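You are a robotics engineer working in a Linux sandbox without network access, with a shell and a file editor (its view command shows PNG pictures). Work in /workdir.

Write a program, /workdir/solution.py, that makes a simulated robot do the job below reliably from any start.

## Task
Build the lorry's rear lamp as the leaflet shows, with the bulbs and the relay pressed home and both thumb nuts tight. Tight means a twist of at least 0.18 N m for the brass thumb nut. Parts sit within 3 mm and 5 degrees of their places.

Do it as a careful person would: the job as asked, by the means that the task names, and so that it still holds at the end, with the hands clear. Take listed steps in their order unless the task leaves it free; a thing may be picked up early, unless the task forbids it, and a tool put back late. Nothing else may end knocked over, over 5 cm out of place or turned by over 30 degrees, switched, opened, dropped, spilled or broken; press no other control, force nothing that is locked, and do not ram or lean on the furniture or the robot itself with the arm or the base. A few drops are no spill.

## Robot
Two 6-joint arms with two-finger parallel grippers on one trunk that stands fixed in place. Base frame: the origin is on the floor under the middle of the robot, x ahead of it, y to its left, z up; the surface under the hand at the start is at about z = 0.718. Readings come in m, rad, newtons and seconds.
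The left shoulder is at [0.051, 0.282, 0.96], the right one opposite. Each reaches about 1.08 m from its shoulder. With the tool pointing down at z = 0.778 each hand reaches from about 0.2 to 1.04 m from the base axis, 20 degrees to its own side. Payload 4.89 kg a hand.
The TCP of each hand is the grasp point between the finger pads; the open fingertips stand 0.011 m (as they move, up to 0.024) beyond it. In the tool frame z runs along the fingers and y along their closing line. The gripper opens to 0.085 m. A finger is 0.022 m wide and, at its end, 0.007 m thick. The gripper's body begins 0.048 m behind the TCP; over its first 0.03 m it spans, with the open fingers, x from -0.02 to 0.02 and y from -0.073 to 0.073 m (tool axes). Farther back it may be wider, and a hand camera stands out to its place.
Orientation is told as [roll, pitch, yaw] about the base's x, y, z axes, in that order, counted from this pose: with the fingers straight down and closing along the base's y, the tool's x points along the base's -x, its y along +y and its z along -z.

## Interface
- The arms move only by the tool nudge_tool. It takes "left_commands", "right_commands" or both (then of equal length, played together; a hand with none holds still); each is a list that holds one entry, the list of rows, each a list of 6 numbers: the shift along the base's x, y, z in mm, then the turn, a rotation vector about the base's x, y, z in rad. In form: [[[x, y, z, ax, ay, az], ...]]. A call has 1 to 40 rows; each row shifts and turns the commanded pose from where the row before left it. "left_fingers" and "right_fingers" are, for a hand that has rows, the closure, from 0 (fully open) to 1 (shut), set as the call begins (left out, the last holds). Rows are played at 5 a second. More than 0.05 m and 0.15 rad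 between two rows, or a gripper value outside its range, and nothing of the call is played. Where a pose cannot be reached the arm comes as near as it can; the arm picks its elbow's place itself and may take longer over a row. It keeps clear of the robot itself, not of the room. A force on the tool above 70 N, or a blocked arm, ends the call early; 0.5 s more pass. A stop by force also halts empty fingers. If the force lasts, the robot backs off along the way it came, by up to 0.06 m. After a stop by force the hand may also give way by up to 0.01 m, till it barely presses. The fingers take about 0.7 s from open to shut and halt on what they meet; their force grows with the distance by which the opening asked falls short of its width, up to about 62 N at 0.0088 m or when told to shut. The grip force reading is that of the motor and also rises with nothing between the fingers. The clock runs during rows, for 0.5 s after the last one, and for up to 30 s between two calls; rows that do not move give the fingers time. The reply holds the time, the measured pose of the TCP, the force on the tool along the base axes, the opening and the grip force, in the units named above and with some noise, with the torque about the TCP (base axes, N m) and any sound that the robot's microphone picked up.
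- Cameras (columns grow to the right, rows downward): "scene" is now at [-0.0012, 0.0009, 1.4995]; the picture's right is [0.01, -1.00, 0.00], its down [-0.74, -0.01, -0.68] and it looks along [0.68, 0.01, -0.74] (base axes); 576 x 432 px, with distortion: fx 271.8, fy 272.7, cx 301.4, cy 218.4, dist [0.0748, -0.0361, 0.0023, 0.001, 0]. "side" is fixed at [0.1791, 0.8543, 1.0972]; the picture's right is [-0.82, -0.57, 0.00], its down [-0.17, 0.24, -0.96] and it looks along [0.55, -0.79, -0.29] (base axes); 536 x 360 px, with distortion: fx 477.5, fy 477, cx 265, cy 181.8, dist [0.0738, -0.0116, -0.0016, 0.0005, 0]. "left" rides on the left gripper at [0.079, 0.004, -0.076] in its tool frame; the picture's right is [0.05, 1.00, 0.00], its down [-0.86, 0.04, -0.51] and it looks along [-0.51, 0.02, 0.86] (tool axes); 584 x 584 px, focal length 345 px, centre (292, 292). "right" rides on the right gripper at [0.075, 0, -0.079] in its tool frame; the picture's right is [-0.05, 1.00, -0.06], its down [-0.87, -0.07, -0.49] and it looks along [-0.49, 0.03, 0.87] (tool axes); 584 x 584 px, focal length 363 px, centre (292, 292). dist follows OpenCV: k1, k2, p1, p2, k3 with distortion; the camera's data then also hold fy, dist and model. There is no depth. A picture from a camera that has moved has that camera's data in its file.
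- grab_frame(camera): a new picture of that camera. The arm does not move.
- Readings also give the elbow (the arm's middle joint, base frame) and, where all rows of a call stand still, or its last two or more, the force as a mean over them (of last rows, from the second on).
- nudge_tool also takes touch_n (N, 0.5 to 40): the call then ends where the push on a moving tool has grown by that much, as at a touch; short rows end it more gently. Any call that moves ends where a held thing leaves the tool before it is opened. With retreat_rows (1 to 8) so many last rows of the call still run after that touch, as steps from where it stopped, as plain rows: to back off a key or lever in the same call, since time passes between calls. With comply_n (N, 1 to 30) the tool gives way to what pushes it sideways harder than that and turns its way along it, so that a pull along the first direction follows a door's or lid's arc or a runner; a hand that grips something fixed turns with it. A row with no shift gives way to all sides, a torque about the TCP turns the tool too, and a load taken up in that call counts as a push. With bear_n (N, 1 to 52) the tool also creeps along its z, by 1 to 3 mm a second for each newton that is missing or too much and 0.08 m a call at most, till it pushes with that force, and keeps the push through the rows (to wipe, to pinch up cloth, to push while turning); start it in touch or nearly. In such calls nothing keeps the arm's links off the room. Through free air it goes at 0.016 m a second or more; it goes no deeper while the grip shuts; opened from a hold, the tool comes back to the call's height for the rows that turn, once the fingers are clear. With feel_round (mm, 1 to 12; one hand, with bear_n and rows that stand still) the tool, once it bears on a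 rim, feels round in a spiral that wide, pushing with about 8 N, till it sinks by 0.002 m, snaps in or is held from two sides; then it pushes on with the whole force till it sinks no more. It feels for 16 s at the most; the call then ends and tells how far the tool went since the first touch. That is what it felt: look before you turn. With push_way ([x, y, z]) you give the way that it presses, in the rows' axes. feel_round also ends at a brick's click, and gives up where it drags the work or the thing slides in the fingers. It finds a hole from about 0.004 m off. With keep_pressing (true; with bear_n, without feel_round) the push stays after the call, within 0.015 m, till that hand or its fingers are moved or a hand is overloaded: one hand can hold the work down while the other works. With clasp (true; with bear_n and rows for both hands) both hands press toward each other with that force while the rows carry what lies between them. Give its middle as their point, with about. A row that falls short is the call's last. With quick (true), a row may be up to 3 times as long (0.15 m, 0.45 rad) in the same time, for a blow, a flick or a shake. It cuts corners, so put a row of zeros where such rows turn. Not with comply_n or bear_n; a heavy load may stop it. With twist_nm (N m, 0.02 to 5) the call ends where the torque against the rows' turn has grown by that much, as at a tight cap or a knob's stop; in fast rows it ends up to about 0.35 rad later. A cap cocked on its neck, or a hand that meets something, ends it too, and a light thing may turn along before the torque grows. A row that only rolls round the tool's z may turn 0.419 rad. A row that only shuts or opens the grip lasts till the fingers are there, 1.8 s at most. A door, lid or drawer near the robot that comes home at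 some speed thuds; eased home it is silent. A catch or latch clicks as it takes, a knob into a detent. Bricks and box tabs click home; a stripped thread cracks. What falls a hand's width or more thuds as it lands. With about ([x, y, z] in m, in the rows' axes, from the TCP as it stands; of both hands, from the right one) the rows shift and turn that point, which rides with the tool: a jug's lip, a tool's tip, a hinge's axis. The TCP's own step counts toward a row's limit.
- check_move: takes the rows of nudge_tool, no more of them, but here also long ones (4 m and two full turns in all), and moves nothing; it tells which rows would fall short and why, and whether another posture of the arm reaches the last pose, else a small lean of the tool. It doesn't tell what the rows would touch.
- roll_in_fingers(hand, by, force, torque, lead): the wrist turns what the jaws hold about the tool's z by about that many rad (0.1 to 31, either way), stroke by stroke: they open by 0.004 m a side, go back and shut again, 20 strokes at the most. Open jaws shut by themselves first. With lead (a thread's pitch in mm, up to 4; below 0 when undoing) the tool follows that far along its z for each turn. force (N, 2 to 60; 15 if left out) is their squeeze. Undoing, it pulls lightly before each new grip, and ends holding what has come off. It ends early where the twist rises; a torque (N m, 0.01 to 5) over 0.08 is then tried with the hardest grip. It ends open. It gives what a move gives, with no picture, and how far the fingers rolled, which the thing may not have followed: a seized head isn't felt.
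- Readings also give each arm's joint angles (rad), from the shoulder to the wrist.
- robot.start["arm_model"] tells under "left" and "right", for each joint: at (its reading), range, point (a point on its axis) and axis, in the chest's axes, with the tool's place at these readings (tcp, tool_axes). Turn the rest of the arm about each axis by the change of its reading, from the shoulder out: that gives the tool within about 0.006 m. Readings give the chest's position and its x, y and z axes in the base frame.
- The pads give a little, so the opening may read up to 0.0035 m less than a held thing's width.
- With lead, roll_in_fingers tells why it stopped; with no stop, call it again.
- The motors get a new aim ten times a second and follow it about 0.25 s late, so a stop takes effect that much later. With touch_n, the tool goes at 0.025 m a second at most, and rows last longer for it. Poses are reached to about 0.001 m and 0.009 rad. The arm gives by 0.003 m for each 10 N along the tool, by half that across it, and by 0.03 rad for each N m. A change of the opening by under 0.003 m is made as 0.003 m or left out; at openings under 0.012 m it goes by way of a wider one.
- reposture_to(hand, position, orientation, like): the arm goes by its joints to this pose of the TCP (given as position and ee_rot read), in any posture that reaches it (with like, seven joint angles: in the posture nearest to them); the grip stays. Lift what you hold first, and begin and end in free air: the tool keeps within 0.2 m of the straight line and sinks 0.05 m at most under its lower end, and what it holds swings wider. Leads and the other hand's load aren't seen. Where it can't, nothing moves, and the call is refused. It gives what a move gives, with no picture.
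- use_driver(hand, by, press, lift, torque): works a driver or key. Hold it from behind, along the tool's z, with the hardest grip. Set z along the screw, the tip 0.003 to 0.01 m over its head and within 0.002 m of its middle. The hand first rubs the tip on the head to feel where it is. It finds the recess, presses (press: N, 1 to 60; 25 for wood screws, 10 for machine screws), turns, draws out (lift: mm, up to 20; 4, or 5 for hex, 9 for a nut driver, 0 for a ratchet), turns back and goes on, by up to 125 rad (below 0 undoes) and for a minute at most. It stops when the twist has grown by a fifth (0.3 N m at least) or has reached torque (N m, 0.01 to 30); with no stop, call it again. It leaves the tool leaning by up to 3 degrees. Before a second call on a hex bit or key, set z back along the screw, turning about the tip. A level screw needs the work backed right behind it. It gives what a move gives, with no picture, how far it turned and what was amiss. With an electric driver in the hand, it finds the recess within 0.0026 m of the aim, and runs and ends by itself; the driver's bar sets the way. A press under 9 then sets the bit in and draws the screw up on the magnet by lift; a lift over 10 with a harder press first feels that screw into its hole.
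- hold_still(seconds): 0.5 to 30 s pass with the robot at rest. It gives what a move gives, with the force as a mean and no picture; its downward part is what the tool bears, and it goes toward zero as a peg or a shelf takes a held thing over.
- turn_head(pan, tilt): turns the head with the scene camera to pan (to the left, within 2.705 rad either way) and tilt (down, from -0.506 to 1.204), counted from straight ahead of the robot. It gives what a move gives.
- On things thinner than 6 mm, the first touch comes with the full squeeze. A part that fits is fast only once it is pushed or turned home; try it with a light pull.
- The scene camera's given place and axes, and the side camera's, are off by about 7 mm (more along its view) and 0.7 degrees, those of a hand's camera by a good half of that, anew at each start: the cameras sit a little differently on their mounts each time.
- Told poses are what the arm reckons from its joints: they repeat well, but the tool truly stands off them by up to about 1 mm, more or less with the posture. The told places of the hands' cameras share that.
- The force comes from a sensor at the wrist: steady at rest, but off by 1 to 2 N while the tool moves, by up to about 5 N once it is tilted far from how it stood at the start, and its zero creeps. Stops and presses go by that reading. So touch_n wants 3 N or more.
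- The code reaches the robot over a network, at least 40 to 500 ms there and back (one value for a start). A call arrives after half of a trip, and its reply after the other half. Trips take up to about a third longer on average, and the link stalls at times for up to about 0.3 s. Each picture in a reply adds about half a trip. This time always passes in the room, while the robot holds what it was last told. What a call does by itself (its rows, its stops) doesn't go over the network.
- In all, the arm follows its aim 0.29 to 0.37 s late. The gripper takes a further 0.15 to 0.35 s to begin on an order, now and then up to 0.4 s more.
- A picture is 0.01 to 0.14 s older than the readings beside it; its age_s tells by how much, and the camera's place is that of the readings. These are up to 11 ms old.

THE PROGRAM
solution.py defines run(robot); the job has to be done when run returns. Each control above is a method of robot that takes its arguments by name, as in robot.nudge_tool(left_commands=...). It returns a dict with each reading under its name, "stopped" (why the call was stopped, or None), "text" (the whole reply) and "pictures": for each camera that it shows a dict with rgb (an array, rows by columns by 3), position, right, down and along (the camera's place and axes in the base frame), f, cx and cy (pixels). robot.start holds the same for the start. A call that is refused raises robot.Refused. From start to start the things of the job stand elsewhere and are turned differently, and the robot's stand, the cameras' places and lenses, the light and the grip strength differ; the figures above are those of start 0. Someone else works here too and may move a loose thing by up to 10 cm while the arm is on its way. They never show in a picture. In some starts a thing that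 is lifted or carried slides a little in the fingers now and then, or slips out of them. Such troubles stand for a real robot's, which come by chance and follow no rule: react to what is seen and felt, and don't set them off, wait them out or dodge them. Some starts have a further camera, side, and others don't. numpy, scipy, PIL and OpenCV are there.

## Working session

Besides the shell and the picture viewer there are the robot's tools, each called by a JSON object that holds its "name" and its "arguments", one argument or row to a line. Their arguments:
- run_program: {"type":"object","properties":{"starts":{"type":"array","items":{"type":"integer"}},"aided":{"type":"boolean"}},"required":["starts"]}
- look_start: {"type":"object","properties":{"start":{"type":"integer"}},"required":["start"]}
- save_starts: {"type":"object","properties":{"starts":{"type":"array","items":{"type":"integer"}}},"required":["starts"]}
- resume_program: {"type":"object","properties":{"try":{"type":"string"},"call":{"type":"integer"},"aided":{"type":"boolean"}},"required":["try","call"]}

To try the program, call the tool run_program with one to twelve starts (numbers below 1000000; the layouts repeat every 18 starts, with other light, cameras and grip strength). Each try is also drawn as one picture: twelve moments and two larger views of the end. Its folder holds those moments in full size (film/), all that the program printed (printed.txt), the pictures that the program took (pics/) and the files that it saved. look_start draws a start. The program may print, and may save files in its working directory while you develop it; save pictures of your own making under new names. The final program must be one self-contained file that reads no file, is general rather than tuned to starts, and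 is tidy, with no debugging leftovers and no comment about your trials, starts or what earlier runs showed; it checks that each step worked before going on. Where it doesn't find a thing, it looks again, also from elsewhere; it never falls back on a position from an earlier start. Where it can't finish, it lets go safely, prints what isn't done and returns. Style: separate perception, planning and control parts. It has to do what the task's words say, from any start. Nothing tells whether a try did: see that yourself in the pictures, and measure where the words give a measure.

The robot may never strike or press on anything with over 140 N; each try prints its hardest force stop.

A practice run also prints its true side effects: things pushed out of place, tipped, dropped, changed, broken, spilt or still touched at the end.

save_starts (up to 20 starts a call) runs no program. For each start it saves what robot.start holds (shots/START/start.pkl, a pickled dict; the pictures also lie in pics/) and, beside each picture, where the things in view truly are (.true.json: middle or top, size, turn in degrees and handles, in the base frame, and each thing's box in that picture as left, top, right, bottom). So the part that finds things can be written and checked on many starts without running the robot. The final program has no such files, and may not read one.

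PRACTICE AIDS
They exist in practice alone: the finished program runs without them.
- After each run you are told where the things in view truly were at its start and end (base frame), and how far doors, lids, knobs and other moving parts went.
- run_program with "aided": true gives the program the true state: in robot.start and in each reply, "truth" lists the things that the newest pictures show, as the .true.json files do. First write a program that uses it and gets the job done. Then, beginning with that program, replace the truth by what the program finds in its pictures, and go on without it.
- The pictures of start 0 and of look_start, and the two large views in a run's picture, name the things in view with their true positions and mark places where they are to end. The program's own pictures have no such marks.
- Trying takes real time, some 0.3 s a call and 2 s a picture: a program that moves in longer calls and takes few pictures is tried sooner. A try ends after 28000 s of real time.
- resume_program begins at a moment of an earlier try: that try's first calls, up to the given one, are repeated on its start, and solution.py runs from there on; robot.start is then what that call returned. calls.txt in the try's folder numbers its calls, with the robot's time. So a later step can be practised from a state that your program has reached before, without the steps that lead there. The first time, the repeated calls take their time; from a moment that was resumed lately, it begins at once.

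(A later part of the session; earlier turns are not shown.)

```bash
cd /workdir && cat src/n_fitter.py
```

```text
# ======================================================================================
# Control: handling the parts
# ======================================================================================

class Fitter:
    """Picks parts up, sets them in, presses them home and tightens them."""

    NUT_TORQUE = 0.3
    HARDEST_PRESS = 54.0

    def __init__(self, arms, scout):
        self.arms, self.scout, self.site, self.kit = arms, scout, scout.site, scout.site.kit

    def bring(self, part, seat):
        """Takes a part to its seat, with as many looks and new grips as that needs.

        One glance can't tell whether the bezel is down at both ends, so it is always measured again.
        Where it hangs on the lenses or a stud, it is eased down a few times before it is gripped anew.
        """
        shunned, why = [], "it kept needing a new grip"
        for attempt in range(12):
            try:
                self.scout.inspect(part, attempt)
                if part.is_in(seat):
                    return
                if seat in self.site.seats[self.kit.bezel] and attempt % 4 and plan_easing(self.site, part):
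                    self.ease_down(part, seat)
                    continue
                plan = plan_transfer([hand.arm for hand in self.arms.hands], self.site, part, seat, shunned)
                if plan is None:
                    raise Mishap("no grip has room")
                shunned.append(plan.pick.tool)
                hand = self.arms.hand_of(plan.arm)
                self.take(hand, part, plan)
                self.set_down(hand, plan)
                if plan.place is seat and self.scout.sees_in(part, seat) and part.kind is not self.kit.bezel:
                    return
            except Mishap as mishap:
                why = str(mishap)
                self.let_go()
                self.scout.follow_housing()
        raise Balky(f"a {part.kind.name} did not get to its seat: {why}")

    def take(self, hand, part, plan):
        """Grips a part, provided it still lies where it was seen; the long bezel firmly, so that it stays level."""
        tool, width = plan.pick.tool, plan.grip.width
        self.arms.travel(hand, clear_of(tool, part.kind, part.pose), self.site.obstacles(), plan.pick.opening)
        hand.settle()
        view = mask_lenses(self.site, part, hand.look())
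        if view.sees(part.middle) and not seen_at(self.kit, part.kind, part.pose, view):
            raise Mishap("it was no longer where it had been seen")
        if not hand.move([tool], 0.005, touch_n=5):
            hand.settle()
        if norm(hand.tool.p - tool.p) > 3 * MM:
            raise Mishap("the fingers did not get round it")
        hand.set_fingers(width - SQUEEZE)
        if abs(hand.opening - width) > 3 * MM:
            hand.set_fingers(max(plan.pick.opening, hand.opening + 6 * MM))
            raise Mishap("the fingers did not close on it")
        if part.kind is self.kit.bezel:
            hand.set_fingers(width - 3 * SQUEEZE)
        miss = hand.tool.inverse() @ tool
        hand.part, hand.grip, hand.width = part, plan.grip, hand.opening
        hand.held = Pose(miss.p * (1, 0, 1), miss.R) @ plan.grip.pose.inverse()

    def set_down(self, hand, plan):
        """Sets the held part in its place and lets go. What sits fast in a seat stays there."""
        place = plan.place
        goal = plan.put.tool.shifted(-EZ * place.release) @ plan.grip.pose.inverse()
        tool = goal @ hand.held.inverse()
        if self.draw_out(hand):
            self.arms.travel(hand, tool.shifted(EZ * (place.rim + 0.016)), self.site.obstacles(hand.part))
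            if place in self.site.seats[self.kit.bezel]:
                height = self.thread_on(hand, goal, place)
            else:
                height = self.lower(hand, tool, place)
                if not -4 * MM < height < place.inside and self.draw_out(hand):
                    raise Mishap("it would not go in")
            hand.shift(EZ * max(place.release - height, 0.5 * MM), stride=0.005)
        self.release(hand, plan.put.opening, place.release)

    def draw_out(self, hand):
        """Lifts the held part straight out of any seat that it is in. Gives False if it proves to sit fast."""
        start, foot = hand.aim, (hand.aim @ hand.held).p
        for seat in self.site.seats[hand.part.kind]:
            way = seat.at(seat.rim + 0.016).p - foot
            if norm(flat(way)) < 0.012 and way[2] > 0 and hand.shift(EZ * way, stride=0.005, touch_n=7) and hand.holds:
                hand.move([start], 0.005, rest=1)
                return False
        return True

    def thread_on(self, hand, goal, place):
        """Lowers the bezel over the lenses and studs, going by how it is seen to lie in the fingers.

        Gives how high it stops. It is let go there in any case: lifted while it binds, it would pull the lenses off.
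        """
        hand.check_hold()
        hand.held = hand.tool.inverse() @ bezel_in_fingers(self.kit, hand.tool @ hand.held, hand.look())
        tool = goal @ hand.held.inverse()
        if not hand.move([tool.shifted(EZ * (place.rim + gap)) for gap in (0.016, 0.004)], 0.004, rest=1, touch_n=5):
            hand.settle()
            self.touch_down(hand, tool, place)
        return hand.height_over(tool)

    def ease_down(self, bezel, seat):
        """With a finger either side of a lens, rubs the bezel's higher end round till it slips over what holds it."""
        lens, ring_top = plan_easing(self.site, bezel), seat.at(bezel.kind.height).p
        point = lens.at(self.kit.lens.height + 0.03).p
        hand, tool = self.hover_over(point, self.kit.lens.grips[0].width, bezel, symmetry=180)
        above, down = hand.aim, tool.shifted(EZ * (ring_top - point))
        if hand.move([down], 0.004, touch_n=4) and (hand.tool.p - down.p)[2] > 6 * MM:
            hand.follow(rubbing(hand.aim), touch_n=15)
            hand.move([down], 0.004, touch_n=4)
        hand.move([above], 0.012, rest=1)
        self.scout.follow_housing()
        bezel.pose = seat.pose

    def lower(self, hand, tool, place):
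        """Lowers the held part till it rests, and again a little aside if it lands short. Gives how high it then is."""
        hand.check_hold()
        if not hand.move([tool.shifted(EZ * (place.rim + 0.008))], 0.005, touch_n=5):
            hand.settle()
        height = self.touch_down(hand, tool, place)
        for aside in spiral():
            if height > place.inside:
                over = tool.shifted(EZ * (max(height, place.rim) + 3 * MM) + aside)
                hand.move([hand.aim.shifted(EZ * (over.p - hand.aim.p)), over], 0.004, touch_n=7)
                height = self.touch_down(hand, tool, place)
        return height

    def touch_down(self, hand, tool, place):
        """Gives the height at which the held part stops. Only a push tells the relay's springy slots from their rim."""
        hand.shift(-EZ * (hand.height_over(tool) + 0.008), stride=0.002, touch_n=5)
        height = hand.height_over(tool)
        if hand.part.kind is self.kit.relay and place.inside < height < place.rim + 2 * MM:
            hand.shift(-0.008 * EZ, stride=0.003)
            height = hand.height_over(tool)
            hand.shift(0.008 * EZ, stride=0.005)
        return height

    def release(self, hand, opening, drop=0.0):
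        """Opens the fingers, notes where the part will rest and lifts the hand clear of it."""
        part, hand.part = hand.part, None
        pose = (hand.tool @ hand.held).shifted(-drop * EZ)
        part.pose = pose if hand.holds else part.kind.resting(pose.R, self.site.floor(part.kind.middle(pose)))
        hand.set_fingers(opening)
        hand.move([clear_of(hand.aim, part.kind, pose)], 0.012, rest=1)

    def let_go(self):
        """Frees the working hand: what it still holds is put down in the open."""
        hand = self.arms.working
        if hand.part and hand.holds:
            hand.part.pose = hand.tool @ hand.held
            above = plan_aside(hand.arm, hand.grip, self.site, hand.part).put.tool.shifted(0.035 * EZ)
            corners = route(hand.arm, hand.aim, above, self.site.obstacles(hand.part), hand.opening, hand.load)
            hand.move(corners, 0.03, rest=1)
            if hand.holds:
                hand.shift(-0.05 * EZ, stride=0.003, touch_n=5)
        if hand.part:
            self.release(hand, hand.width + 0.012)
        else:
            hand.shift(way_up(hand.aim) * 0.03, stride=0.012)

    def hover_over(self, point, width, part, symmetry=15):
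        """Brings an upright hand above a point that its fingertips are to reach. Gives the hand and that pose.

        The fingers close along the housing, or turned from there by a multiple of `symmetry` degrees.
        """
        tools = [Pose(point + EZ * fingertip(width), self.site.housing.R @ turn(EZ * yaw * DEG) @ TOOL_DOWN)
                 for yaw in range(-90, 270, symmetry)]
        options = [(best_stance(hand.arm, tools, width, self.site.obstacles(part)), hand) for hand in self.arms.hands]
        stance, hand = min(options, key=lambda option: option[0].cost - (option[1] is self.arms.working))
        if not stance.tool:
            raise Trouble(f"there is no room for the hand at a {part.kind.name}")
        above = clear_of(stance.tool, part.kind, part.pose)
        self.arms.travel(hand, above, self.site.obstacles(), min(stance.opening, width + 0.01))
        hand.play([REST] * 3)
        hand.settle()
        return hand, stance.tool

    def press_home(self, part, seat):
        """Presses on a part's top with shut fingers, ever harder, till it has snapped in and well beyond."""
        hand, tool = self.hover_over(seat.at(seat.home + part.kind.height).p, 0.0, part)
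        above, idle, enough, snapped = hand.aim, hand.force[2], self.HARDEST_PRESS, False

        def feel_top():
            touched = hand.move([tool.shifted(-0.006 * EZ)], 0.002, touch_n=4)
            return (hand.tool.p - tool.p)[2] if touched else -np.inf

        if not -3 * MM < feel_top() < min(4.5 * MM, seat.rim) - seat.home:
            raise Mishap("it did not stand in its socket")
        for _ in range(18):
            stopped = hand.shift(-0.0025 * EZ)
            if not snapped and any(sound in hand.heard for sound in ("snap", "click")):
                snapped, enough = True, min(enough, hand.force[2] - idle + 12)
            if stopped or hand.force[2] - idle > enough:
                break
        hand.move([above], 0.01, rest=1)
        proud = feel_top()
        hand.move([above], 0.01, rest=1)
        if not -3 * MM < proud < (2.2 if snapped else 1.2) * MM:
            raise Mishap("it did not snap home")
        if not self.scout.sees_in(part, seat, seat.home):
            raise Mishap("it was not seen in its socket")

    def tighten(self, nut, seat):
        """Runs a thumb nut down its stud till it is tight on the bezel, and tries it once more."""
        hand, tool = self.hover_over(seat.at(seat.home + 7 * self.kit.mm).p, nut.kind.grips[0].width, nut)
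        stops = []
        for _ in range(7):
            upright = Pose(tool.p, swing(hand.aim.z, -EZ) @ hand.aim.R)
            if hand.move([upright], 0.004, touch_n=5) and norm(hand.tool.p - tool.p) > 3 * MM:
                raise Mishap("the fingers did not get round it")
            hand.settle()
            stopped = hand.call("roll_in_fingers", hand=hand.side, by=20, force=15, torque=self.NUT_TORQUE, lead=1.0)
            hand.aim = hand.tool
            stops += [stopped] if stopped else []
            if len(stops) == 2:
                break
        hand.move([clear_of(hand.aim, nut.kind, seat.pose)], 0.012, rest=1)
        if not any("torque asked" in why for why in stops):
            raise Mishap("it did not come tight")
        if not self.scout.sees_in(nut, seat, seat.home):
            raise Mishap("it was not seen down on the bezel")
```

```bash
cd /workdir && cat src/z_job.py; cat src/a_head.py
```

```text
# ======================================================================================
# The job
# ======================================================================================

def steps_left(site):
    """The steps still to do in the leaflet's order, each as its name, its part's kind and colour, and its seat."""
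    for kind, seats in site.seats.items():
        sides = {1: [""], 2: ["left ", "right "], 3: ["left ", "middle ", "right "]}[len(seats)]
        for index, seat in enumerate(seats):
            if all(part.seat is not seat for part in site.parts):
                yield sides[index] + kind.name, kind, LENS_COLOURS[index] if kind is site.kit.lens else None, seat


def install(fitter, part, seat):
    """Brings a part to its seat and makes it fast if it is to be."""
    kit, why = fitter.kit, None
    fasten = {kit.bulb: fitter.press_home, kit.relay: fitter.press_home, kit.nut: fitter.tighten}.get(part.kind)
    for _ in range(3):
        try:
            fitter.bring(part, seat)
            if fasten:
                fasten(part, seat)
            part.seat = seat
            return
        except Mishap as mishap:
            why = mishap
            fitter.let_go()
            fitter.scout.follow_housing()
    raise Trouble(f"a {part.kind.name} is not fast: {why}")


def do_step(fitter, kind, colour, seat):
    """Fits the part with most room round it, or the next if that one can't be got to the seat. Gives the part."""
    site = fitter.site
    parts = [part for part in site.parts if part.kind is kind and not part.seated and colour in (None, part.colour)]
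    parts.sort(key=lambda part: -elbow_room(site, part))
    for part in parts:
        try:
            install(fitter, part, seat)
            break
        except Balky:
            if part is parts[-1] or norm(flat(part.middle - seat.pose.p)) < 0.06:
                raise
    return part


def build(fitter):
    """Works through the leaflet. If a lens is missing under the bezel, that comes off and both are fitted anew."""
    site = fitter.site
    for _ in range(3):
        for _, *step in steps_left(site):
            part = do_step(fitter, *step)
            if part.kind is site.kit.bezel and not fitter.scout.check_lenses():
                part.seat = None
                fitter.bring(part, Place(site.cradle))
                break


def run(robot):
    arms, fitter = Arms(robot), None
    try:
        scout = Scout(robot, arms)
        scout.set_up()
        fitter = Fitter(arms, scout)
        build(fitter)
    except (Trouble, Mishap, robot.Refused) as trouble:
        print(f"Stopped: {trouble}.")
        if fitter:
            fitter.let_go()
    if arms.working:
        arms.park(arms.working)
    to_do = [name for name, *_ in steps_left(fitter.site)] if fitter else ["the whole lamp"]
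    print("Not done: " + ", ".join(to_do) + "." if to_do else "The lamp is built.")
"""Builds the lorry's rear lamp: reflectors, bulbs, lenses, bezel, thumb nuts, relay.

The file has five parts: geometry and the kit's shapes, perception, planning, control and the job.
Lengths are metres; the kit's drawings are in millimetres and are scaled to the kit as it is seen.
"""
import functools
import itertools
from collections import namedtuple

import cv2
import numpy as np
from scipy import ndimage, optimize
from scipy.spatial.transform import Rotation

MM = 0.001
DEG = np.pi / 180
EX, EY, EZ = np.eye(3)


# ======================================================================================
# Geometry
# ======================================================================================

def unit(v):
    return v / np.maximum(np.linalg.norm(v, axis=-1, keepdims=True), 1e-12)


def norm(v):
    return float(np.linalg.norm(v))


def cross(a, b):
    return np.array([a[1] * b[2] - a[2] * b[1], a[2] * b[0] - a[0] * b[2], a[0] * b[1] - a[1] * b[0]])


def flat(v):
    return np.asarray(v) * [1, 1, 0]


def heading(angle):
    return np.array([np.cos(angle), np.sin(angle), 0.0])


def bearing(v):
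    return float(np.arctan2(v[1], v[0]))


def wrap(angle):
    return (angle + np.pi) % (2 * np.pi) - np.pi


def turn(rotvec):
    return cv2.Rodrigues(np.asarray(rotvec, float))[0]


def rotvec_of(matrix):
    return Rotation.from_matrix(matrix).as_rotvec()


def angle_between(a, b):
    return float(np.arctan2(norm(cross(a, b)), np.dot(a, b)))


def swing(a, b):
    """The smallest rotation that takes direction a to direction b."""
    axis = cross(a, b)
    if norm(axis) < 1e-9:
        axis = cross(a, EX if abs(a[0]) < 0.9 else EY)
    return turn(unit(axis) * angle_between(a, b))


class Pose:
    """A place p and axes R (columns)."""

    def __init__(self, p=(0, 0, 0), R=np.eye(3)):
        self.p, self.R = np.array(p, float), np.array(R, float)

    x = property(lambda self: self.R[:, 0])
    y = property(lambda self: self.R[:, 1])
    z = property(lambda self: self.R[:, 2])

    def __matmul__(self, other):
        return Pose(self.p + self.R @ other.p, self.R @ other.R)

    def inverse(self):
        return Pose(-self.R.T @ self.p, self.R.T)

    def to_world(self, points):
        return np.asarray(points) @ self.R.T + self.p

    def to_local(self, points):
        return (np.asarray(points) - self.p) @ self.R

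    def shifted(self, by):
        return Pose(self.p + by, self.R)

    def turned(self, R, about=None):
        about = self.p if about is None else about
        return Pose(about + R @ (self.p - about), R @ self.R)
```

{"name": "run_program", "arguments": {
  "starts": [248,249,250,251,252,253,254,255,256,257,258,259]
}}

```text
start 248: the program ran to its end; ended at 1457 s after 557 calls; force stops 0; side effects: none; picture: runs/040_start248/film.png
truly, at the start (base frame, m): lamp reflector middle [0.924, 0.324, 0.736], turned -163.0 degrees; amber lamp lens middle [0.599, -0.221, 0.742], turned 124.0 degrees; lamp reflector middle [0.989, 0.386, 0.727], turned -59.0 degrees; red lamp lens middle [0.839, -0.264, 0.751], turned 50.0 degrees; lamp reflector middle [0.924, 0.213, 0.736], turned -111.0 degrees; white lamp lens middle [0.737, -0.368, 0.751], turned 173.0 degrees; chrome lamp bezel middle [0.925, 0.031, 0.738], turned 104.0 degrees; lamp bulb middle [0.746, 0.292, 0.734], turned 68.0 degrees; lamp bulb middle [0.82, 0.283, 0.734], turned 4.0 degrees; lamp bulb middle [0.638, 0.388, 0.725], turned 111.0 degrees; brass thumb nut middle [0.629, -0.081, 0.722], turned 14.0 degrees; brass thumb nut middle [0.96, -0.276, 0.731], turned -156.0 degrees; flasher relay middle [0.935, -0.371, 0.737], turned -114.0 degrees; rear lamp housing middle [0.763, -0.004, 0.744], turned -87.0 degrees; lamp kit board middle [0.815, -0.002, 0.727], turned -87.0 degrees
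truly, at the end (base frame, m): lamp reflector middle [0.783, 0.075, 0.751], turned 155.0 degrees; amber lamp lens middle [0.782, 0.075, 0.766], turned 153.0 degrees; lamp reflector middle [0.786, -0.003, 0.751], turned -115.0 degrees; red lamp lens middle [0.787, -0.002, 0.766], turned 114.0 degrees; lamp reflector middle [0.791, -0.08, 0.751], turned -171.0 degrees; white lamp lens middle [0.79, -0.08, 0.766], turned -123.0 degrees; chrome lamp bezel middle [0.787, -0.002, 0.748], turned 93.0 degrees; lamp bulb middle [0.787, -0.003, 0.762], turned 158.0 degrees; lamp bulb middle [0.783, 0.075, 0.762], turned 68.0 degrees; lamp bulb middle [0.791, -0.08, 0.762], turned 30.0 degrees; brass thumb nut middle [0.779, 0.139, 0.76], turned -68.0 degrees; brass thumb nut middle [0.794, -0.144, 0.76], turned -123.0 degrees; flasher relay middle [0.725, -0.045, 0.756], turned -88.0 degrees; teal bike shorts middle [0.806, -0.574, 0.748], its own corners (two of the hem, then the upper outer ends) [[0.758, -0.566, 0.716], [0.769, -0.684, 0.716], [0.879, -0.692, 0.719], [0.897, -0.541, 0.718]], the middle of its top edge [0.831, -0.649, 0.716], 19% lying open
truly, parts that move: brown carton left bottom flap turns from 90 (shut) to 0 (open) degrees: 0 at the start, 0 to 0 on the way, 0 at the end; brown carton back top flap turns from 90 (shut) to 0 (open) degrees: 0 at the start, 0 to 0 on the way, 0 at the end
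The lamp is built.

start 249: the program ran to its end; ended at 1415 s after 557 calls; force stops 0; side effects: none; picture: runs/040_start249/film.png
truly, at the start (base frame, m): lamp reflector middle [0.802, 0.347, 0.74], turned -128.0 degrees; amber lamp lens middle [0.659, -0.389, 0.755], turned -150.0 degrees; lamp reflector middle [0.83, 0.268, 0.74], turned -76.0 degrees; red lamp lens middle [0.764, -0.341, 0.755], turned 38.0 degrees; lamp reflector middle [0.887, 0.305, 0.74], turned 19.0 degrees; white lamp lens middle [0.603, -0.252, 0.752], turned 41.0 degrees; chrome lamp bezel middle [0.891, -0.045, 0.742], turned 105.0 degrees; lamp bulb middle [0.646, 0.306, 0.729], turned 37.0 degrees; lamp bulb middle [0.811, 0.172, 0.738], turned -66.0 degrees; lamp bulb middle [0.609, 0.022, 0.729], turned -142.0 degrees; brass thumb nut middle [0.842, -0.407, 0.735], turned 153.0 degrees; brass thumb nut middle [0.884, -0.215, 0.735], turned 95.0 degrees; flasher relay middle [0.891, -0.394, 0.741], turned -46.0 degrees; rear lamp housing middle [0.735, -0.014, 0.748], turned -94.0 degrees; teal bike shorts middle [0.704, -0.584, 0.751], its own corners (two of the hem, then the upper outer ends) [[0.657, -0.57, 0.72], [0.654, -0.688, 0.72], [0.761, -0.71, 0.723], [0.799, -0.564, 0.721]], the middle of its top edge [0.719, -0.662, 0.72], 19% lying open; lamp kit board middle [0.788, -0.018, 0.731], turned -94.0 degrees
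truly, at the end (base frame, m): lamp reflector middle [0.764, 0.063, 0.756], turned -134.0 degrees; amber lamp lens middle [0.764, 0.063, 0.771], turned -106.0 degrees; lamp reflector middle [0.752, -0.094, 0.756], turned -45.0 degrees; red lamp lens middle [0.758, -0.016, 0.771], turned 85.0 degrees; lamp reflector middle [0.758, -0.015, 0.756], turned -65.0 degrees; white lamp lens middle [0.753, -0.095, 0.771], turned 59.0 degrees; chrome lamp bezel middle [0.759, -0.015, 0.752], turned 86.0 degrees; lamp bulb middle [0.752, -0.094, 0.766], turned 88.0 degrees; lamp bulb middle [0.758, -0.015, 0.766], turned 43.0 degrees; lamp bulb middle [0.764, 0.063, 0.766], turned 39.0 degrees; brass thumb nut middle [0.748, -0.159, 0.764], turned 23.0 degrees; brass thumb nut middle [0.769, 0.128, 0.764], turned -62.0 degrees; flasher relay middle [0.691, -0.05, 0.76], turned -94.0 degrees; teal bike shorts middle [0.704, -0.584, 0.751], its own corners (two of the hem, then the upper outer ends) [[0.657, -0.57, 0.72], [0.654, -0.688, 0.72], [0.761, -0.71, 0.723], [0.799, -0.564, 0.721]], the middle of its top edge [0.719, -0.662, 0.72], 19% lying open
truly, parts that move: brown carton left wall turns from 90 (shut) to 0 (open) degrees: 2 at the start, 2 to 2 on the way, 2 at the end; brown carton back bottom flap turns from 90 (shut) to 0 (open) degrees: 0 at the start, 0 to 0 on the way, 0 at the end
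The lamp is built.

start 250: the program ran to its end; ended at 1289 s after 544 calls; force stops 0; side effects: none; picture: runs/040_start250/film.png
truly, at the start (base frame, m): lamp reflector middle [1.007, 0.358, 0.739], turned 89.0 degrees; amber lamp lens middle [0.707, -0.385, 0.756], turned -142.0 degrees; lamp reflector middle [0.596, -0.01, 0.733], turned 132.0 degrees; red lamp lens middle [0.713, -0.282, 0.756], turned 125.0 degrees; lamp reflector middle [0.602, 0.158, 0.733], turned 93.0 degrees; white lamp lens middle [0.833, -0.334, 0.756], turned 74.0 degrees; chrome lamp bezel middle [0.934, -0.049, 0.744], turned -104.0 degrees; lamp bulb middle [0.94, 0.161, 0.739], turned -97.0 degrees; lamp bulb middle [0.909, 0.38, 0.731], turned -163.0 degrees; lamp bulb middle [0.709, 0.307, 0.735], turned -135.0 degrees; brass thumb nut middle [0.877, -0.396, 0.736], turned -58.0 degrees; brass thumb nut middle [0.848, -0.255, 0.736], turned -88.0 degrees; flasher relay middle [0.963, -0.298, 0.743], turned -37.0 degrees; teal bike shorts middle [0.77, -0.595, 0.753], its own corners (two of the hem, then the upper outer ends) [[0.723, -0.582, 0.721], [0.722, -0.7, 0.721], [0.83, -0.72, 0.725], [0.864, -0.572, 0.723]], the middle of its top edge [0.787, -0.672, 0.721], 19% lying open; rear lamp housing middle [0.79, -0.024, 0.75], turned -93.0 degrees; lamp kit board middle [0.843, -0.027, 0.732], turned -93.0 degrees
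truly, at the end (base frame, m): lamp reflector middle [0.809, -0.103, 0.757], turned -25.0 degrees; amber lamp lens middle [0.819, 0.053, 0.772], turned -116.0 degrees; lamp reflector middle [0.819, 0.053, 0.757], turned 109.0 degrees; red lamp lens middle [0.814, -0.025, 0.772], turned 170.0 degrees; lamp reflector middle [0.814, -0.025, 0.757], turned 52.0 degrees; white lamp lens middle [0.809, -0.102, 0.772], turned 129.0 degrees; chrome lamp bezel middle [0.814, -0.025, 0.754], turned -93.0 degrees; lamp bulb middle [0.819, 0.053, 0.768], turned 57.0 degrees; lamp bulb middle [0.814, -0.025, 0.768], turned 148.0 degrees; lamp bulb middle [0.809, -0.103, 0.768], turned 172.0 degrees; brass thumb nut middle [0.805, -0.168, 0.766], turned -64.0 degrees; brass thumb nut middle [0.823, 0.118, 0.766], turned -57.0 degrees; flasher relay middle [0.747, -0.06, 0.762], turned -94.0 degrees; teal bike shorts middle [0.77, -0.595, 0.753], its own corners (two of the hem, then the upper outer ends) [[0.723, -0.582, 0.721], [0.722, -0.7, 0.721], [0.83, -0.72, 0.725], [0.864, -0.572, 0.723]], the middle of its top edge [0.787, -0.672, 0.721], 19% lying open
truly, parts that move: brown carton left bottom flap turns from 90 (shut) to 0 (open) degrees: 0 at the start, 0 to 0 on the way, 0 at the end; brown carton back bottom flap turns from 90 (shut) to 0 (open) degrees: 0 at the start, 0 to 0 on the way, 0 at the end
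The lamp is built.

start 251: the program ran to its end; ended at 1245 s after 552 calls; force stops 0; side effects: none; picture: runs/040_start251/film.png
truly, at the start (base frame, m): lamp reflector middle [0.6, 0.409, 0.743], turned 107.0 degrees; amber lamp lens middle [0.676, -0.233, 0.757], turned -114.0 degrees; lamp reflector middle [0.897, 0.55, 0.734], turned -9.0 degrees; red lamp lens middle [0.877, -0.303, 0.748], turned 31.0 degrees; lamp reflector middle [0.56, 0.514, 0.734], turned -23.0 degrees; white lamp lens middle [0.725, -0.11, 0.757], turned 79.0 degrees; chrome lamp bezel middle [0.848, 0.12, 0.745], turned -87.0 degrees; lamp bulb middle [0.592, 0.292, 0.735], turned -146.0 degrees; lamp bulb middle [0.716, 0.459, 0.741], turned -70.0 degrees; lamp bulb middle [0.709, 0.532, 0.732], turned -18.0 degrees; brass thumb nut middle [0.818, -0.07, 0.737], turned 126.0 degrees; brass thumb nut middle [0.963, -0.242, 0.729], turned -89.0 degrees; flasher relay middle [0.946, -0.164, 0.735], turned -117.0 degrees; rear lamp housing middle [0.701, 0.113, 0.75], turned -87.0 degrees; lamp kit board middle [0.752, 0.116, 0.734], turned -87.0 degrees
truly, at the end (base frame, m): lamp reflector middle [0.72, 0.19, 0.758], turned 94.0 degrees; amber lamp lens middle [0.719, 0.19, 0.772], turned -74.0 degrees; lamp reflector middle [0.727, 0.04, 0.758], turned -82.0 degrees; red lamp lens middle [0.723, 0.115, 0.772], turned 85.0 degrees; lamp reflector middle [0.724, 0.115, 0.758], turned -53.0 degrees; white lamp lens middle [0.727, 0.04, 0.772], turned 126.0 degrees; chrome lamp bezel middle [0.724, 0.115, 0.754], turned -87.0 degrees; lamp bulb middle [0.727, 0.039, 0.768], turned 138.0 degrees; lamp bulb middle [0.72, 0.19, 0.768], turned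 -30.0 degrees; lamp bulb middle [0.724, 0.115, 0.768], turned 132.0 degrees; brass thumb nut middle [0.73, -0.023, 0.766], turned -150.0 degrees; brass thumb nut middle [0.717, 0.252, 0.766], turned -27.0 degrees; flasher relay middle [0.663, 0.074, 0.762], turned -87.0 degrees; teal bike shorts middle [0.739, -0.457, 0.755], its own corners (two of the hem, then the upper outer ends) [[0.691, -0.449, 0.723], [0.702, -0.566, 0.723], [0.812, -0.575, 0.726], [0.83, -0.425, 0.725]], the middle of its top edge [0.764, -0.532, 0.723], 19% lying open; folded orange bike shorts middle [0.587, -0.789, 0.746], turned 4.0 degrees; folded black bike shorts middle [0.591, -0.808, 0.729], turned 1.0 degrees
truly, parts that move: brown carton left bottom flap turns from 90 (shut) to 0 (open) degrees: 0 at the start, 0 to 0 on the way, 0 at the end
The lamp is built.

start 252: the program ran to its end; ended at 1305 s after 551 calls; force stops 0; side effects: none; picture: runs/040_start252/film.png
truly, at the start (base frame, m): lamp reflector middle [0.588, 0.426, 0.73], turned -58.0 degrees; amber lamp lens middle [0.709, -0.231, 0.753], turned 52.0 degrees; lamp reflector middle [0.616, 0.201, 0.736], turned -85.0 degrees; red lamp lens middle [0.826, -0.382, 0.749], turned 133.0 degrees; lamp reflector middle [0.844, 0.259, 0.739], turned -158.0 degrees; white lamp lens middle [0.535, -0.123, 0.745], turned 85.0 degrees; chrome lamp bezel middle [0.885, 0.019, 0.741], turned -85.0 degrees; lamp bulb middle [0.739, 0.274, 0.737], turned 150.0 degrees; lamp bulb middle [0.919, 0.302, 0.728], turned -42.0 degrees; lamp bulb middle [0.548, 0.291, 0.728], turned -22.0 degrees; brass thumb nut middle [0.6, 0.041, 0.725], turned -36.0 degrees; brass thumb nut middle [0.831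, -0.253, 0.734], turned 45.0 degrees; flasher relay middle [0.957, -0.391, 0.731], turned -53.0 degrees; rear lamp housing middle [0.737, 0.006, 0.747], turned -85.0 degrees; lamp kit board middle [0.788, 0.01, 0.73], turned -85.0 degrees; teal bike shorts middle [0.799, -0.562, 0.751], its own corners (two of the hem, then the upper outer ends) [[0.751, -0.556, 0.719], [0.767, -0.673, 0.719], [0.877, -0.678, 0.723], [0.889, -0.526, 0.721]], the middle of its top edge [0.827, -0.637, 0.719], 19% lying open
truly, at the end (base frame, m): lamp reflector middle [0.752, 0.084, 0.754], turned -73.0 degrees; amber lamp lens middle [0.752, 0.085, 0.768], turned 88.0 degrees; lamp reflector middle [0.766, -0.067, 0.754], turned -139.0 degrees; red lamp lens middle [0.759, 0.009, 0.768], turned 129.0 degrees; lamp reflector middle [0.759, 0.008, 0.754], turned 148.0 degrees; white lamp lens middle [0.766, -0.067, 0.768], turned 124.0 degrees; chrome lamp bezel middle [0.759, 0.009, 0.75], turned -85.0 degrees; lamp bulb middle [0.759, 0.008, 0.764], turned 159.0 degrees; lamp bulb middle [0.766, -0.068, 0.764], turned 142.0 degrees; lamp bulb middle [0.752, 0.084, 0.764], turned -124.0 degrees; brass thumb nut middle [0.772, -0.13, 0.762], turned -146.0 degrees; brass thumb nut middle [0.746, 0.146, 0.762], turned -33.0 degrees; flasher relay middle [0.701, -0.036, 0.758], turned -85.0 degrees; teal bike shorts middle [0.799, -0.562, 0.751], its own corners (two of the hem, then the upper outer ends) [[0.751, -0.556, 0.719], [0.767, -0.673, 0.719], [0.877, -0.678, 0.723], [0.889, -0.526, 0.721]], the middle of its top edge [0.827, -0.637, 0.719], 19% lying open
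truly, parts that move: brown carton back bottom flap turns from 90 (shut) to 0 (open) degrees: 0.2 at the start, 0.2 to 0.2 on the way, 0.2 at the end; brown carton left bottom flap turns from 90 (shut) to 0 (open) degrees: 0 at the start, 0 to 0 on the way, 0 at the end
The lamp is built.

start 253: the program ran to its end; ended at 1439 s after 520 calls; force stops 0; side effects: none; picture: runs/040_start253/film.png
truly, at the start (base frame, m): lamp reflector middle [0.465, 0.272, 0.732], turned 5.0 degrees; amber lamp lens middle [0.723, -0.404, 0.755], turned -169.0 degrees; lamp reflector middle [0.687, 0.163, 0.741], turned -173.0 degrees; red lamp lens middle [0.959, -0.422, 0.75], turned 152.0 degrees; lamp reflector middle [0.906, 0.194, 0.732], turned -38.0 degrees; white lamp lens middle [0.512, -0.255, 0.746], turned 132.0 degrees; chrome lamp bezel middle [0.858, -0.085, 0.743], turned 104.0 degrees; lamp bulb middle [0.577, -0.157, 0.73], turned -150.0 degrees; lamp bulb middle [0.727, 0.298, 0.73], turned 123.0 degrees; lamp bulb middle [0.697, 0.302, 0.73], turned -144.0 degrees; brass thumb nut middle [0.774, -0.511, 0.727], turned -116.0 degrees; brass thumb nut middle [0.845, -0.567, 0.727], turned -40.0 degrees; flasher relay middle [0.851, -0.284, 0.742], turned -131.0 degrees; rear lamp housing middle [0.703, -0.115, 0.748], turned -84.0 degrees; lamp kit board middle [0.754, -0.109, 0.732], turned -84.0 degrees
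truly, at the end (base frame, m): lamp reflector middle [0.718, -0.037, 0.756], turned -16.0 degrees; amber lamp lens middle [0.718, -0.037, 0.77], turned -120.0 degrees; lamp reflector middle [0.735, -0.186, 0.756], turned 146.0 degrees; red lamp lens middle [0.727, -0.112, 0.77], turned -167.0 degrees; lamp reflector middle [0.727, -0.112, 0.756], turned -23.0 degrees; white lamp lens middle [0.736, -0.185, 0.77], turned -176.0 degrees; chrome lamp bezel middle [0.727, -0.112, 0.752], turned -84.0 degrees; lamp bulb middle [0.718, -0.037, 0.766], turned -145.0 degrees; lamp bulb middle [0.726, -0.112, 0.766], turned 161.0 degrees; lamp bulb middle [0.735, -0.186, 0.766], turned 102.0 degrees; brass thumb nut middle [0.711, 0.024, 0.764], turned 144.0 degrees; brass thumb nut middle [0.742, -0.247, 0.764], turned -30.0 degrees; flasher relay middle [0.669, -0.156, 0.76], turned -84.0 degrees
truly, parts that move: brown carton back wall turns from 90 (shut) to 0 (open) degrees: 178 at the start, 178 to 178 on the way, 178 at the end
The lamp is built.

start 254: the program ran to its end; ended at 1458 s after 568 calls; force stops 0; side effects: none; picture: runs/040_start254/film.png
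truly, at the start (base frame, m): lamp reflector middle [0.827, 0.376, 0.725], turned 173.0 degrees; amber lamp lens middle [0.849, -0.431, 0.748], turned -146.0 degrees; lamp reflector middle [0.658, 0.092, 0.725], turned -43.0 degrees; red lamp lens middle [0.758, -0.393, 0.748], turned 86.0 degrees; lamp reflector middle [0.964, 0.226, 0.734], turned -171.0 degrees; white lamp lens middle [0.644, -0.295, 0.744], turned -4.0 degrees; chrome lamp bezel middle [0.931, -0.06, 0.736], turned 81.0 degrees; lamp bulb middle [0.872, 0.14, 0.731], turned 119.0 degrees; lamp bulb middle [0.9, 0.263, 0.731], turned -56.0 degrees; lamp bulb middle [0.817, 0.135, 0.731], turned 170.0 degrees; brass thumb nut middle [0.936, -0.258, 0.728], turned -68.0 degrees; brass thumb nut middle [1.015, -0.355, 0.719], turned -147.0 degrees; flasher relay middle [0.822, -0.262, 0.735], turned -127.0 degrees
truly, at the end (base frame, m): lamp reflector middle [0.804, -0.063, 0.749], turned 113.0 degrees; amber lamp lens middle [0.807, 0.017, 0.764], turned -105.0 degrees; lamp reflector middle [0.801, -0.142, 0.749], turned -31.0 degrees; red lamp lens middle [0.804, -0.063, 0.764], turned 143.0 degrees; lamp reflector middle [0.808, 0.017, 0.749], turned 162.0 degrees; white lamp lens middle [0.802, -0.143, 0.764], turned 59.0 degrees; chrome lamp bezel middle [0.805, -0.062, 0.746], turned 88.0 degrees; lamp bulb middle [0.804, -0.063, 0.76], turned 149.0 degrees; lamp bulb middle [0.808, 0.017, 0.76], turned 45.0 degrees; lamp bulb middle [0.801, -0.142, 0.76], turned 148.0 degrees; brass thumb nut middle [0.81, 0.082, 0.758], turned -71.0 degrees; brass thumb nut middle [0.798, -0.208, 0.758], turned 168.0 degrees; flasher relay middle [0.737, -0.1, 0.754], turned -93.0 degrees; teal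 bike shorts middle [0.769, -0.633, 0.745], its own corners (two of the hem, then the upper outer ends) [[0.722, -0.621, 0.713], [0.723, -0.739, 0.713], [0.831, -0.758, 0.716], [0.863, -0.61, 0.715]], the middle of its top edge [0.787, -0.711, 0.713], 19% lying open
truly, parts that move: brown carton left bottom flap turns from 90 (shut) to 0 (open) degrees: 0 at the start, 0 to 0 on the way, 0 at the end; brown carton back wall turns from 90 (shut) to 0 (open) degrees: 178 at the start, 178 to 178 on the way, 178 at the end
The lamp is built.

start 255: the program ran to its end; ended at 1434 s after 605 calls; force stops 0; side effects: none; picture: runs/040_start255/film.png
truly, at the start (base frame, m): lamp reflector middle [0.709, 0.331, 0.727], turned 5.0 degrees; amber lamp lens middle [0.737, -0.388, 0.751], turned 175.0 degrees; lamp reflector middle [0.816, 0.203, 0.736], turned 149.0 degrees; red lamp lens middle [0.585, -0.471, 0.751], turned -80.0 degrees; lamp reflector middle [0.834, 0.332, 0.727], turned 130.0 degrees; white lamp lens middle [0.408, -0.187, 0.742], turned 149.0 degrees; chrome lamp bezel middle [0.847, -0.103, 0.738], turned 77.0 degrees; lamp bulb middle [0.563, 0.025, 0.725], turned -56.0 degrees; lamp bulb middle [0.918, 0.175, 0.728], turned 24.0 degrees; lamp bulb middle [0.655, 0.103, 0.734], turned 72.0 degrees; brass thumb nut middle [0.788, -0.286, 0.731], turned -54.0 degrees; brass thumb nut middle [0.865, -0.33, 0.731], turned 155.0 degrees; flasher relay middle [0.895, -0.47, 0.728], turned 155.0 degrees; rear lamp housing middle [0.686, -0.109, 0.744], turned -93.0 degrees; lamp kit board middle [0.739, -0.112, 0.727], turned -93.0 degrees
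truly, at the end (base frame, m): lamp reflector middle [0.706, -0.19, 0.752], turned -56.0 degrees; amber lamp lens middle [0.715, -0.03, 0.767], turned -142.0 degrees; lamp reflector middle [0.715, -0.031, 0.752], turned 72.0 degrees; red lamp lens middle [0.71, -0.11, 0.767], turned -18.0 degrees; lamp reflector middle [0.71, -0.11, 0.752], turned 64.0 degrees; white lamp lens middle [0.706, -0.19, 0.767], turned -177.0 degrees; chrome lamp bezel middle [0.71, -0.11, 0.748], turned 87.0 degrees; lamp bulb middle [0.714, -0.03, 0.763], turned -136.0 degrees; lamp bulb middle [0.706, -0.19, 0.763], turned 177.0 degrees; lamp bulb middle [0.71, -0.11, 0.763], turned 176.0 degrees; brass thumb nut middle [0.718, 0.035, 0.761], turned -47.0 degrees; brass thumb nut middle [0.702, -0.256, 0.761], turned 172.0 degrees; flasher relay middle [0.642, -0.147, 0.757], turned -93.0 degrees; teal bike shorts middle [0.669, -0.681, 0.747], its own corners (two of the hem, then the upper outer ends) [[0.622, -0.668, 0.716], [0.622, -0.786, 0.716], [0.73, -0.806, 0.719], [0.764, -0.658, 0.717]], the middle of its top edge [0.687, -0.758, 0.716], 19% lying open
truly, parts that move: brown carton back bottom flap turns from 90 (shut) to 0 (open) degrees: 0 at the start, 0 to 0 on the way, 0 at the end; brown carton back wall turns from 90 (shut) to 0 (open) degrees: 178 at the start, 178 to 178 on the way, 178 at the end
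The lamp is built.

start 256: the program ran to its end; ended at 1812 s after 682 calls; force stops 0; side effects: none; picture: runs/040_start256/film.png
truly, at the start (base frame, m): lamp reflector middle [0.821, 0.34, 0.738], turned 155.0 degrees; amber lamp lens middle [0.731, -0.199, 0.753], turned -114.0 degrees; lamp reflector middle [0.843, 0.498, 0.729], turned -28.0 degrees; red lamp lens middle [0.857, -0.354, 0.75], turned -16.0 degrees; lamp reflector middle [0.954, 0.434, 0.735], turned -59.0 degrees; white lamp lens middle [0.62, -0.056, 0.744], turned -149.0 degrees; chrome lamp bezel middle [0.917, 0.066, 0.74], turned -93.0 degrees; lamp bulb middle [0.663, 0.464, 0.727], turned 95.0 degrees; lamp bulb middle [0.778, 0.243, 0.736], turned -63.0 degrees; lamp bulb middle [0.716, 0.236, 0.736], turned 15.0 degrees; brass thumb nut middle [1.07, -0.26, 0.724], turned -129.0 degrees; brass thumb nut middle [0.844, -0.183, 0.732], turned -82.0 degrees; flasher relay middle [0.939, -0.355, 0.73], turned -172.0 degrees; rear lamp housing middle [0.775, 0.036, 0.746], turned -86.0 degrees; lamp kit board middle [0.827, 0.039, 0.729], turned -86.0 degrees; teal bike shorts middle [0.828, -0.533, 0.749], its own corners (two of the hem, then the upper outer ends) [[0.78, -0.526, 0.718], [0.794, -0.644, 0.718], [0.903, -0.65, 0.721], [0.919, -0.499, 0.719]], the middle of its top edge [0.855, -0.608, 0.718], 19% lying open
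truly, at the end (base frame, m): lamp reflector middle [0.799, 0.038, 0.753], turned 19.0 degrees; amber lamp lens middle [0.794, 0.115, 0.768], turned -80.0 degrees; lamp reflector middle [0.793, 0.116, 0.753], turned -76.0 degrees; red lamp lens middle [0.799, 0.038, 0.768], turned 99.0 degrees; lamp reflector middle [0.804, -0.04, 0.753], turned -162.0 degrees; white lamp lens middle [0.804, -0.04, 0.768], turned -117.0 degrees; chrome lamp bezel middle [0.799, 0.037, 0.75], turned 94.0 degrees; lamp bulb middle [0.793, 0.116, 0.764], turned 155.0 degrees; lamp bulb middle [0.804, -0.04, 0.764], turned 148.0 degrees; lamp bulb middle [0.799, 0.038, 0.764], turned 167.0 degrees; brass thumb nut middle [0.789, 0.18, 0.762], turned 17.0 degrees; brass thumb nut middle [0.809, -0.105, 0.762], turned 151.0 degrees; flasher relay middle [0.737, -0.006, 0.758], turned -86.0 degrees
truly, parts that move: brown carton left bottom flap turns from 90 (shut) to 0 (open) degrees: 0 at the start, 0 to 0 on the way, 0 at the end; brown carton back wall turns from 90 (shut) to 0 (open) degrees: 178 at the start, 178 to 178 on the way, 178 at the end
The lamp is built.

start 257: the program ran to its end; ended at 1321 s after 523 calls; force stops 0; side effects: none; picture: runs/040_start257/film.png
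truly, at the start (base frame, m): lamp reflector middle [0.67, 0.367, 0.732], turned 37.0 degrees; amber lamp lens middle [0.809, -0.353, 0.75], turned -140.0 degrees; lamp reflector middle [0.935, 0.221, 0.736], turned -178.0 degrees; red lamp lens middle [0.645, -0.327, 0.75], turned 20.0 degrees; lamp reflector middle [0.779, 0.448, 0.727], turned -95.0 degrees; white lamp lens middle [0.623, -0.209, 0.747], turned -92.0 degrees; chrome lamp bezel middle [0.916, -0.029, 0.738], turned 105.0 degrees; lamp bulb middle [0.696, 0.23, 0.734], turned -176.0 degrees; lamp bulb middle [0.848, 0.178, 0.734], turned -54.0 degrees; lamp bulb middle [0.795, 0.331, 0.734], turned 140.0 degrees; brass thumb nut middle [0.974, -0.348, 0.721], turned -179.0 degrees; brass thumb nut middle [0.903, -0.385, 0.73], turned 134.0 degrees; flasher relay middle [0.888, -0.442, 0.728], turned 43.0 degrees; rear lamp housing middle [0.753, -0.011, 0.744], turned -95.0 degrees; lamp kit board middle [0.806, -0.015, 0.726], turned -95.0 degrees
truly, at the end (base frame, m): lamp reflector middle [0.77, -0.091, 0.751], turned -18.0 degrees; amber lamp lens middle [0.783, 0.066, 0.766], turned -105.0 degrees; lamp reflector middle [0.777, -0.013, 0.751], turned 127.0 degrees; red lamp lens middle [0.776, -0.012, 0.766], turned 70.0 degrees; lamp reflector middle [0.783, 0.066, 0.751], turned -155.0 degrees; white lamp lens middle [0.771, -0.091, 0.766], turned -27.0 degrees; chrome lamp bezel middle [0.777, -0.012, 0.748], turned 86.0 degrees; lamp bulb middle [0.771, -0.091, 0.762], turned 148.0 degrees; lamp bulb middle [0.777, -0.013, 0.762], turned 40.0 degrees; lamp bulb middle [0.783, 0.066, 0.762], turned 147.0 degrees; brass thumb nut middle [0.789, 0.131, 0.76], turned 160.0 degrees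; brass thumb nut middle [0.766, -0.156, 0.76], turned 134.0 degrees; flasher relay middle [0.709, -0.047, 0.756], turned -94.0 degrees; teal bike shorts middle [0.72, -0.581, 0.747], its own corners (two of the hem, then the upper outer ends) [[0.674, -0.567, 0.715], [0.67, -0.685, 0.715], [0.777, -0.708, 0.719], [0.815, -0.561, 0.717]], the middle of its top edge [0.735, -0.659, 0.715], 19% lying open
truly, parts that move: brown carton back bottom flap turns from 90 (shut) to 0 (open) degrees: 0 at the start, 0 to 0 on the way, 0 at the end
The lamp is built.

start 258: the program ran to its end; ended at 1242 s after 530 calls; force stops 0; side effects: none; picture: runs/040_start258/film.png
truly, at the start (base frame, m): lamp reflector middle [0.408, 0.238, 0.728], turned -95.0 degrees; amber lamp lens middle [0.649, -0.099, 0.751], turned -114.0 degrees; lamp reflector middle [0.852, 0.562, 0.728], turned -103.0 degrees; red lamp lens middle [0.926, -0.158, 0.742], turned -73.0 degrees; lamp reflector middle [0.821, 0.341, 0.736], turned 138.0 degrees; white lamp lens middle [0.635, -0.192, 0.751], turned -179.0 degrees; chrome lamp bezel middle [0.798, 0.158, 0.738], turned 105.0 degrees; lamp bulb middle [0.904, 0.387, 0.726], turned -147.0 degrees; lamp bulb middle [0.534, 0.43, 0.726], turned -142.0 degrees; lamp bulb middle [0.662, 0.5, 0.734], turned -159.0 degrees; brass thumb nut middle [0.776, -0.093, 0.731], turned 130.0 degrees; brass thumb nut middle [0.715, -0.13, 0.731], turned 5.0 degrees; flasher relay middle [0.836, -0.245, 0.729], turned -149.0 degrees; rear lamp housing middle [0.658, 0.154, 0.744], turned -91.0 degrees; lamp kit board middle [0.71, 0.153, 0.727], turned -91.0 degrees; teal bike shorts middle [0.66, -0.417, 0.748],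 its own corners (two of the hem, then the upper outer ends) [[0.613, -0.406, 0.717], [0.616, -0.524, 0.717], [0.725, -0.54, 0.72], [0.753, -0.391, 0.718]], the middle of its top edge [0.68, -0.494, 0.717], 19% lying open
truly, at the end (base frame, m): lamp reflector middle [0.681, 0.154, 0.752], turned -137.0 degrees; amber lamp lens middle [0.683, 0.231, 0.766], turned -102.0 degrees; lamp reflector middle [0.68, 0.078, 0.752], turned 143.0 degrees; red lamp lens middle [0.681, 0.155, 0.766], turned -33.0 degrees; lamp reflector middle [0.683, 0.23, 0.752], turned 96.0 degrees; white lamp lens middle [0.68, 0.078, 0.766], turned -149.0 degrees; chrome lamp bezel middle [0.681, 0.154, 0.748], turned 89.0 degrees; lamp bulb middle [0.682, 0.154, 0.762], turned 145.0 degrees; lamp bulb middle [0.68, 0.078, 0.762], turned -166.0 degrees; lamp bulb middle [0.683, 0.23, 0.762], turned 157.0 degrees; brass thumb nut middle [0.679, 0.015, 0.76], turned 39.0 degrees; brass thumb nut middle [0.684, 0.293, 0.76], turned -61.0 degrees; flasher relay middle [0.618, 0.117, 0.756], turned -91.0 degrees; teal bike shorts middle [0.66, -0.417, 0.748], its own corners (two of the hem, then the upper outer ends) [[0.613, -0.406, 0.717], [0.616, -0.524, 0.717], [0.725, -0.54, 0.72], [0.753, -0.391, 0.718]], the middle of its top edge [0.68, -0.494, 0.717], 19% lying open; folded orange bike shorts middle [0.487, -0.739, 0.739], turned 0.0 degrees; folded black bike shorts middle [0.49, -0.758, 0.723], turned -2.0 degrees
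truly, parts that move: brown carton back bottom flap turns from 90 (shut) to 0 (open) degrees: 0 at the start, 0 to 0 on the way, 0 at the end
The lamp is built.

start 259: the program ran to its end; ended at 1338 s after 557 calls; force stops 0; side effects: none; picture: runs/040_start259/film.png
truly, at the start (base frame, m): lamp reflector middle [0.665, 0.425, 0.73], turned 94.0 degrees; amber lamp lens middle [0.627, -0.394, 0.752], turned 62.0 degrees; lamp reflector middle [0.529, 0.196, 0.73], turned 144.0 degrees; red lamp lens middle [0.779, -0.408, 0.751], turned -81.0 degrees; lamp reflector middle [0.756, 0.444, 0.73], turned -140.0 degrees; white lamp lens middle [0.608, -0.216, 0.754], turned 11.0 degrees; chrome lamp bezel middle [0.846, -0.019, 0.741], turned 109.0 degrees; lamp bulb middle [0.8, 0.303, 0.737], turned -7.0 degrees; lamp bulb middle [0.662, 0.189, 0.737], turned 176.0 degrees; lamp bulb middle [0.882, 0.407, 0.728], turned -39.0 degrees; brass thumb nut middle [0.963, -0.405, 0.725], turned -9.0 degrees; brass thumb nut middle [0.852, -0.183, 0.734], turned -159.0 degrees; flasher relay middle [0.924, -0.267, 0.731], turned 120.0 degrees; rear lamp housing middle [0.691, -0.001, 0.747], turned -92.0 degrees; lamp kit board middle [0.744, -0.002, 0.73], turned -92.0 degrees; teal bike shorts middle [0.686, -0.572, 0.75], its own corners (two of the hem, then the upper outer ends) [[0.639, -0.56, 0.719], [0.641, -0.678, 0.719], [0.75, -0.696, 0.722], [0.78, -0.547, 0.72]], the middle of its top edge [0.705, -0.649, 0.719], 19% lying open
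truly, at the end (base frame, m): lamp reflector middle [0.712, -0.08, 0.755], turned 15.0 degrees; amber lamp lens middle [0.716, 0.078, 0.77], turned 169.0 degrees; lamp reflector middle [0.717, 0.078, 0.755], turned 126.0 degrees; red lamp lens middle [0.714, -0.001, 0.77], turned 26.0 degrees; lamp reflector middle [0.714, -0.002, 0.755], turned 157.0 degrees; white lamp lens middle [0.713, -0.08, 0.77], turned 56.0 degrees; chrome lamp bezel middle [0.715, -0.001, 0.751], turned 88.0 degrees; lamp bulb middle [0.717, 0.078, 0.766], turned 24.0 degrees; lamp bulb middle [0.714, -0.001, 0.766], turned 147.0 degrees; lamp bulb middle [0.712, -0.08, 0.766], turned 59.0 degrees; brass thumb nut middle [0.718, 0.143, 0.763], turned -36.0 degrees; brass thumb nut middle [0.71, -0.145, 0.763], turned 160.0 degrees; flasher relay middle [0.648, -0.039, 0.759], turned -91.0 degrees; teal bike shorts middle [0.686, -0.572, 0.75], its own corners (two of the hem, then the upper outer ends) [[0.639, -0.56, 0.719], [0.641, -0.678, 0.719], [0.75, -0.696, 0.722], [0.78, -0.547, 0.72]], the middle of its top edge [0.705, -0.649, 0.719], 19% lying open
truly, parts that move: brown carton back wall turns from 90 (shut) to 0 (open) degrees: 178 at the start, 178 to 178 on the way, 178 at the end
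The lamp is built.
```

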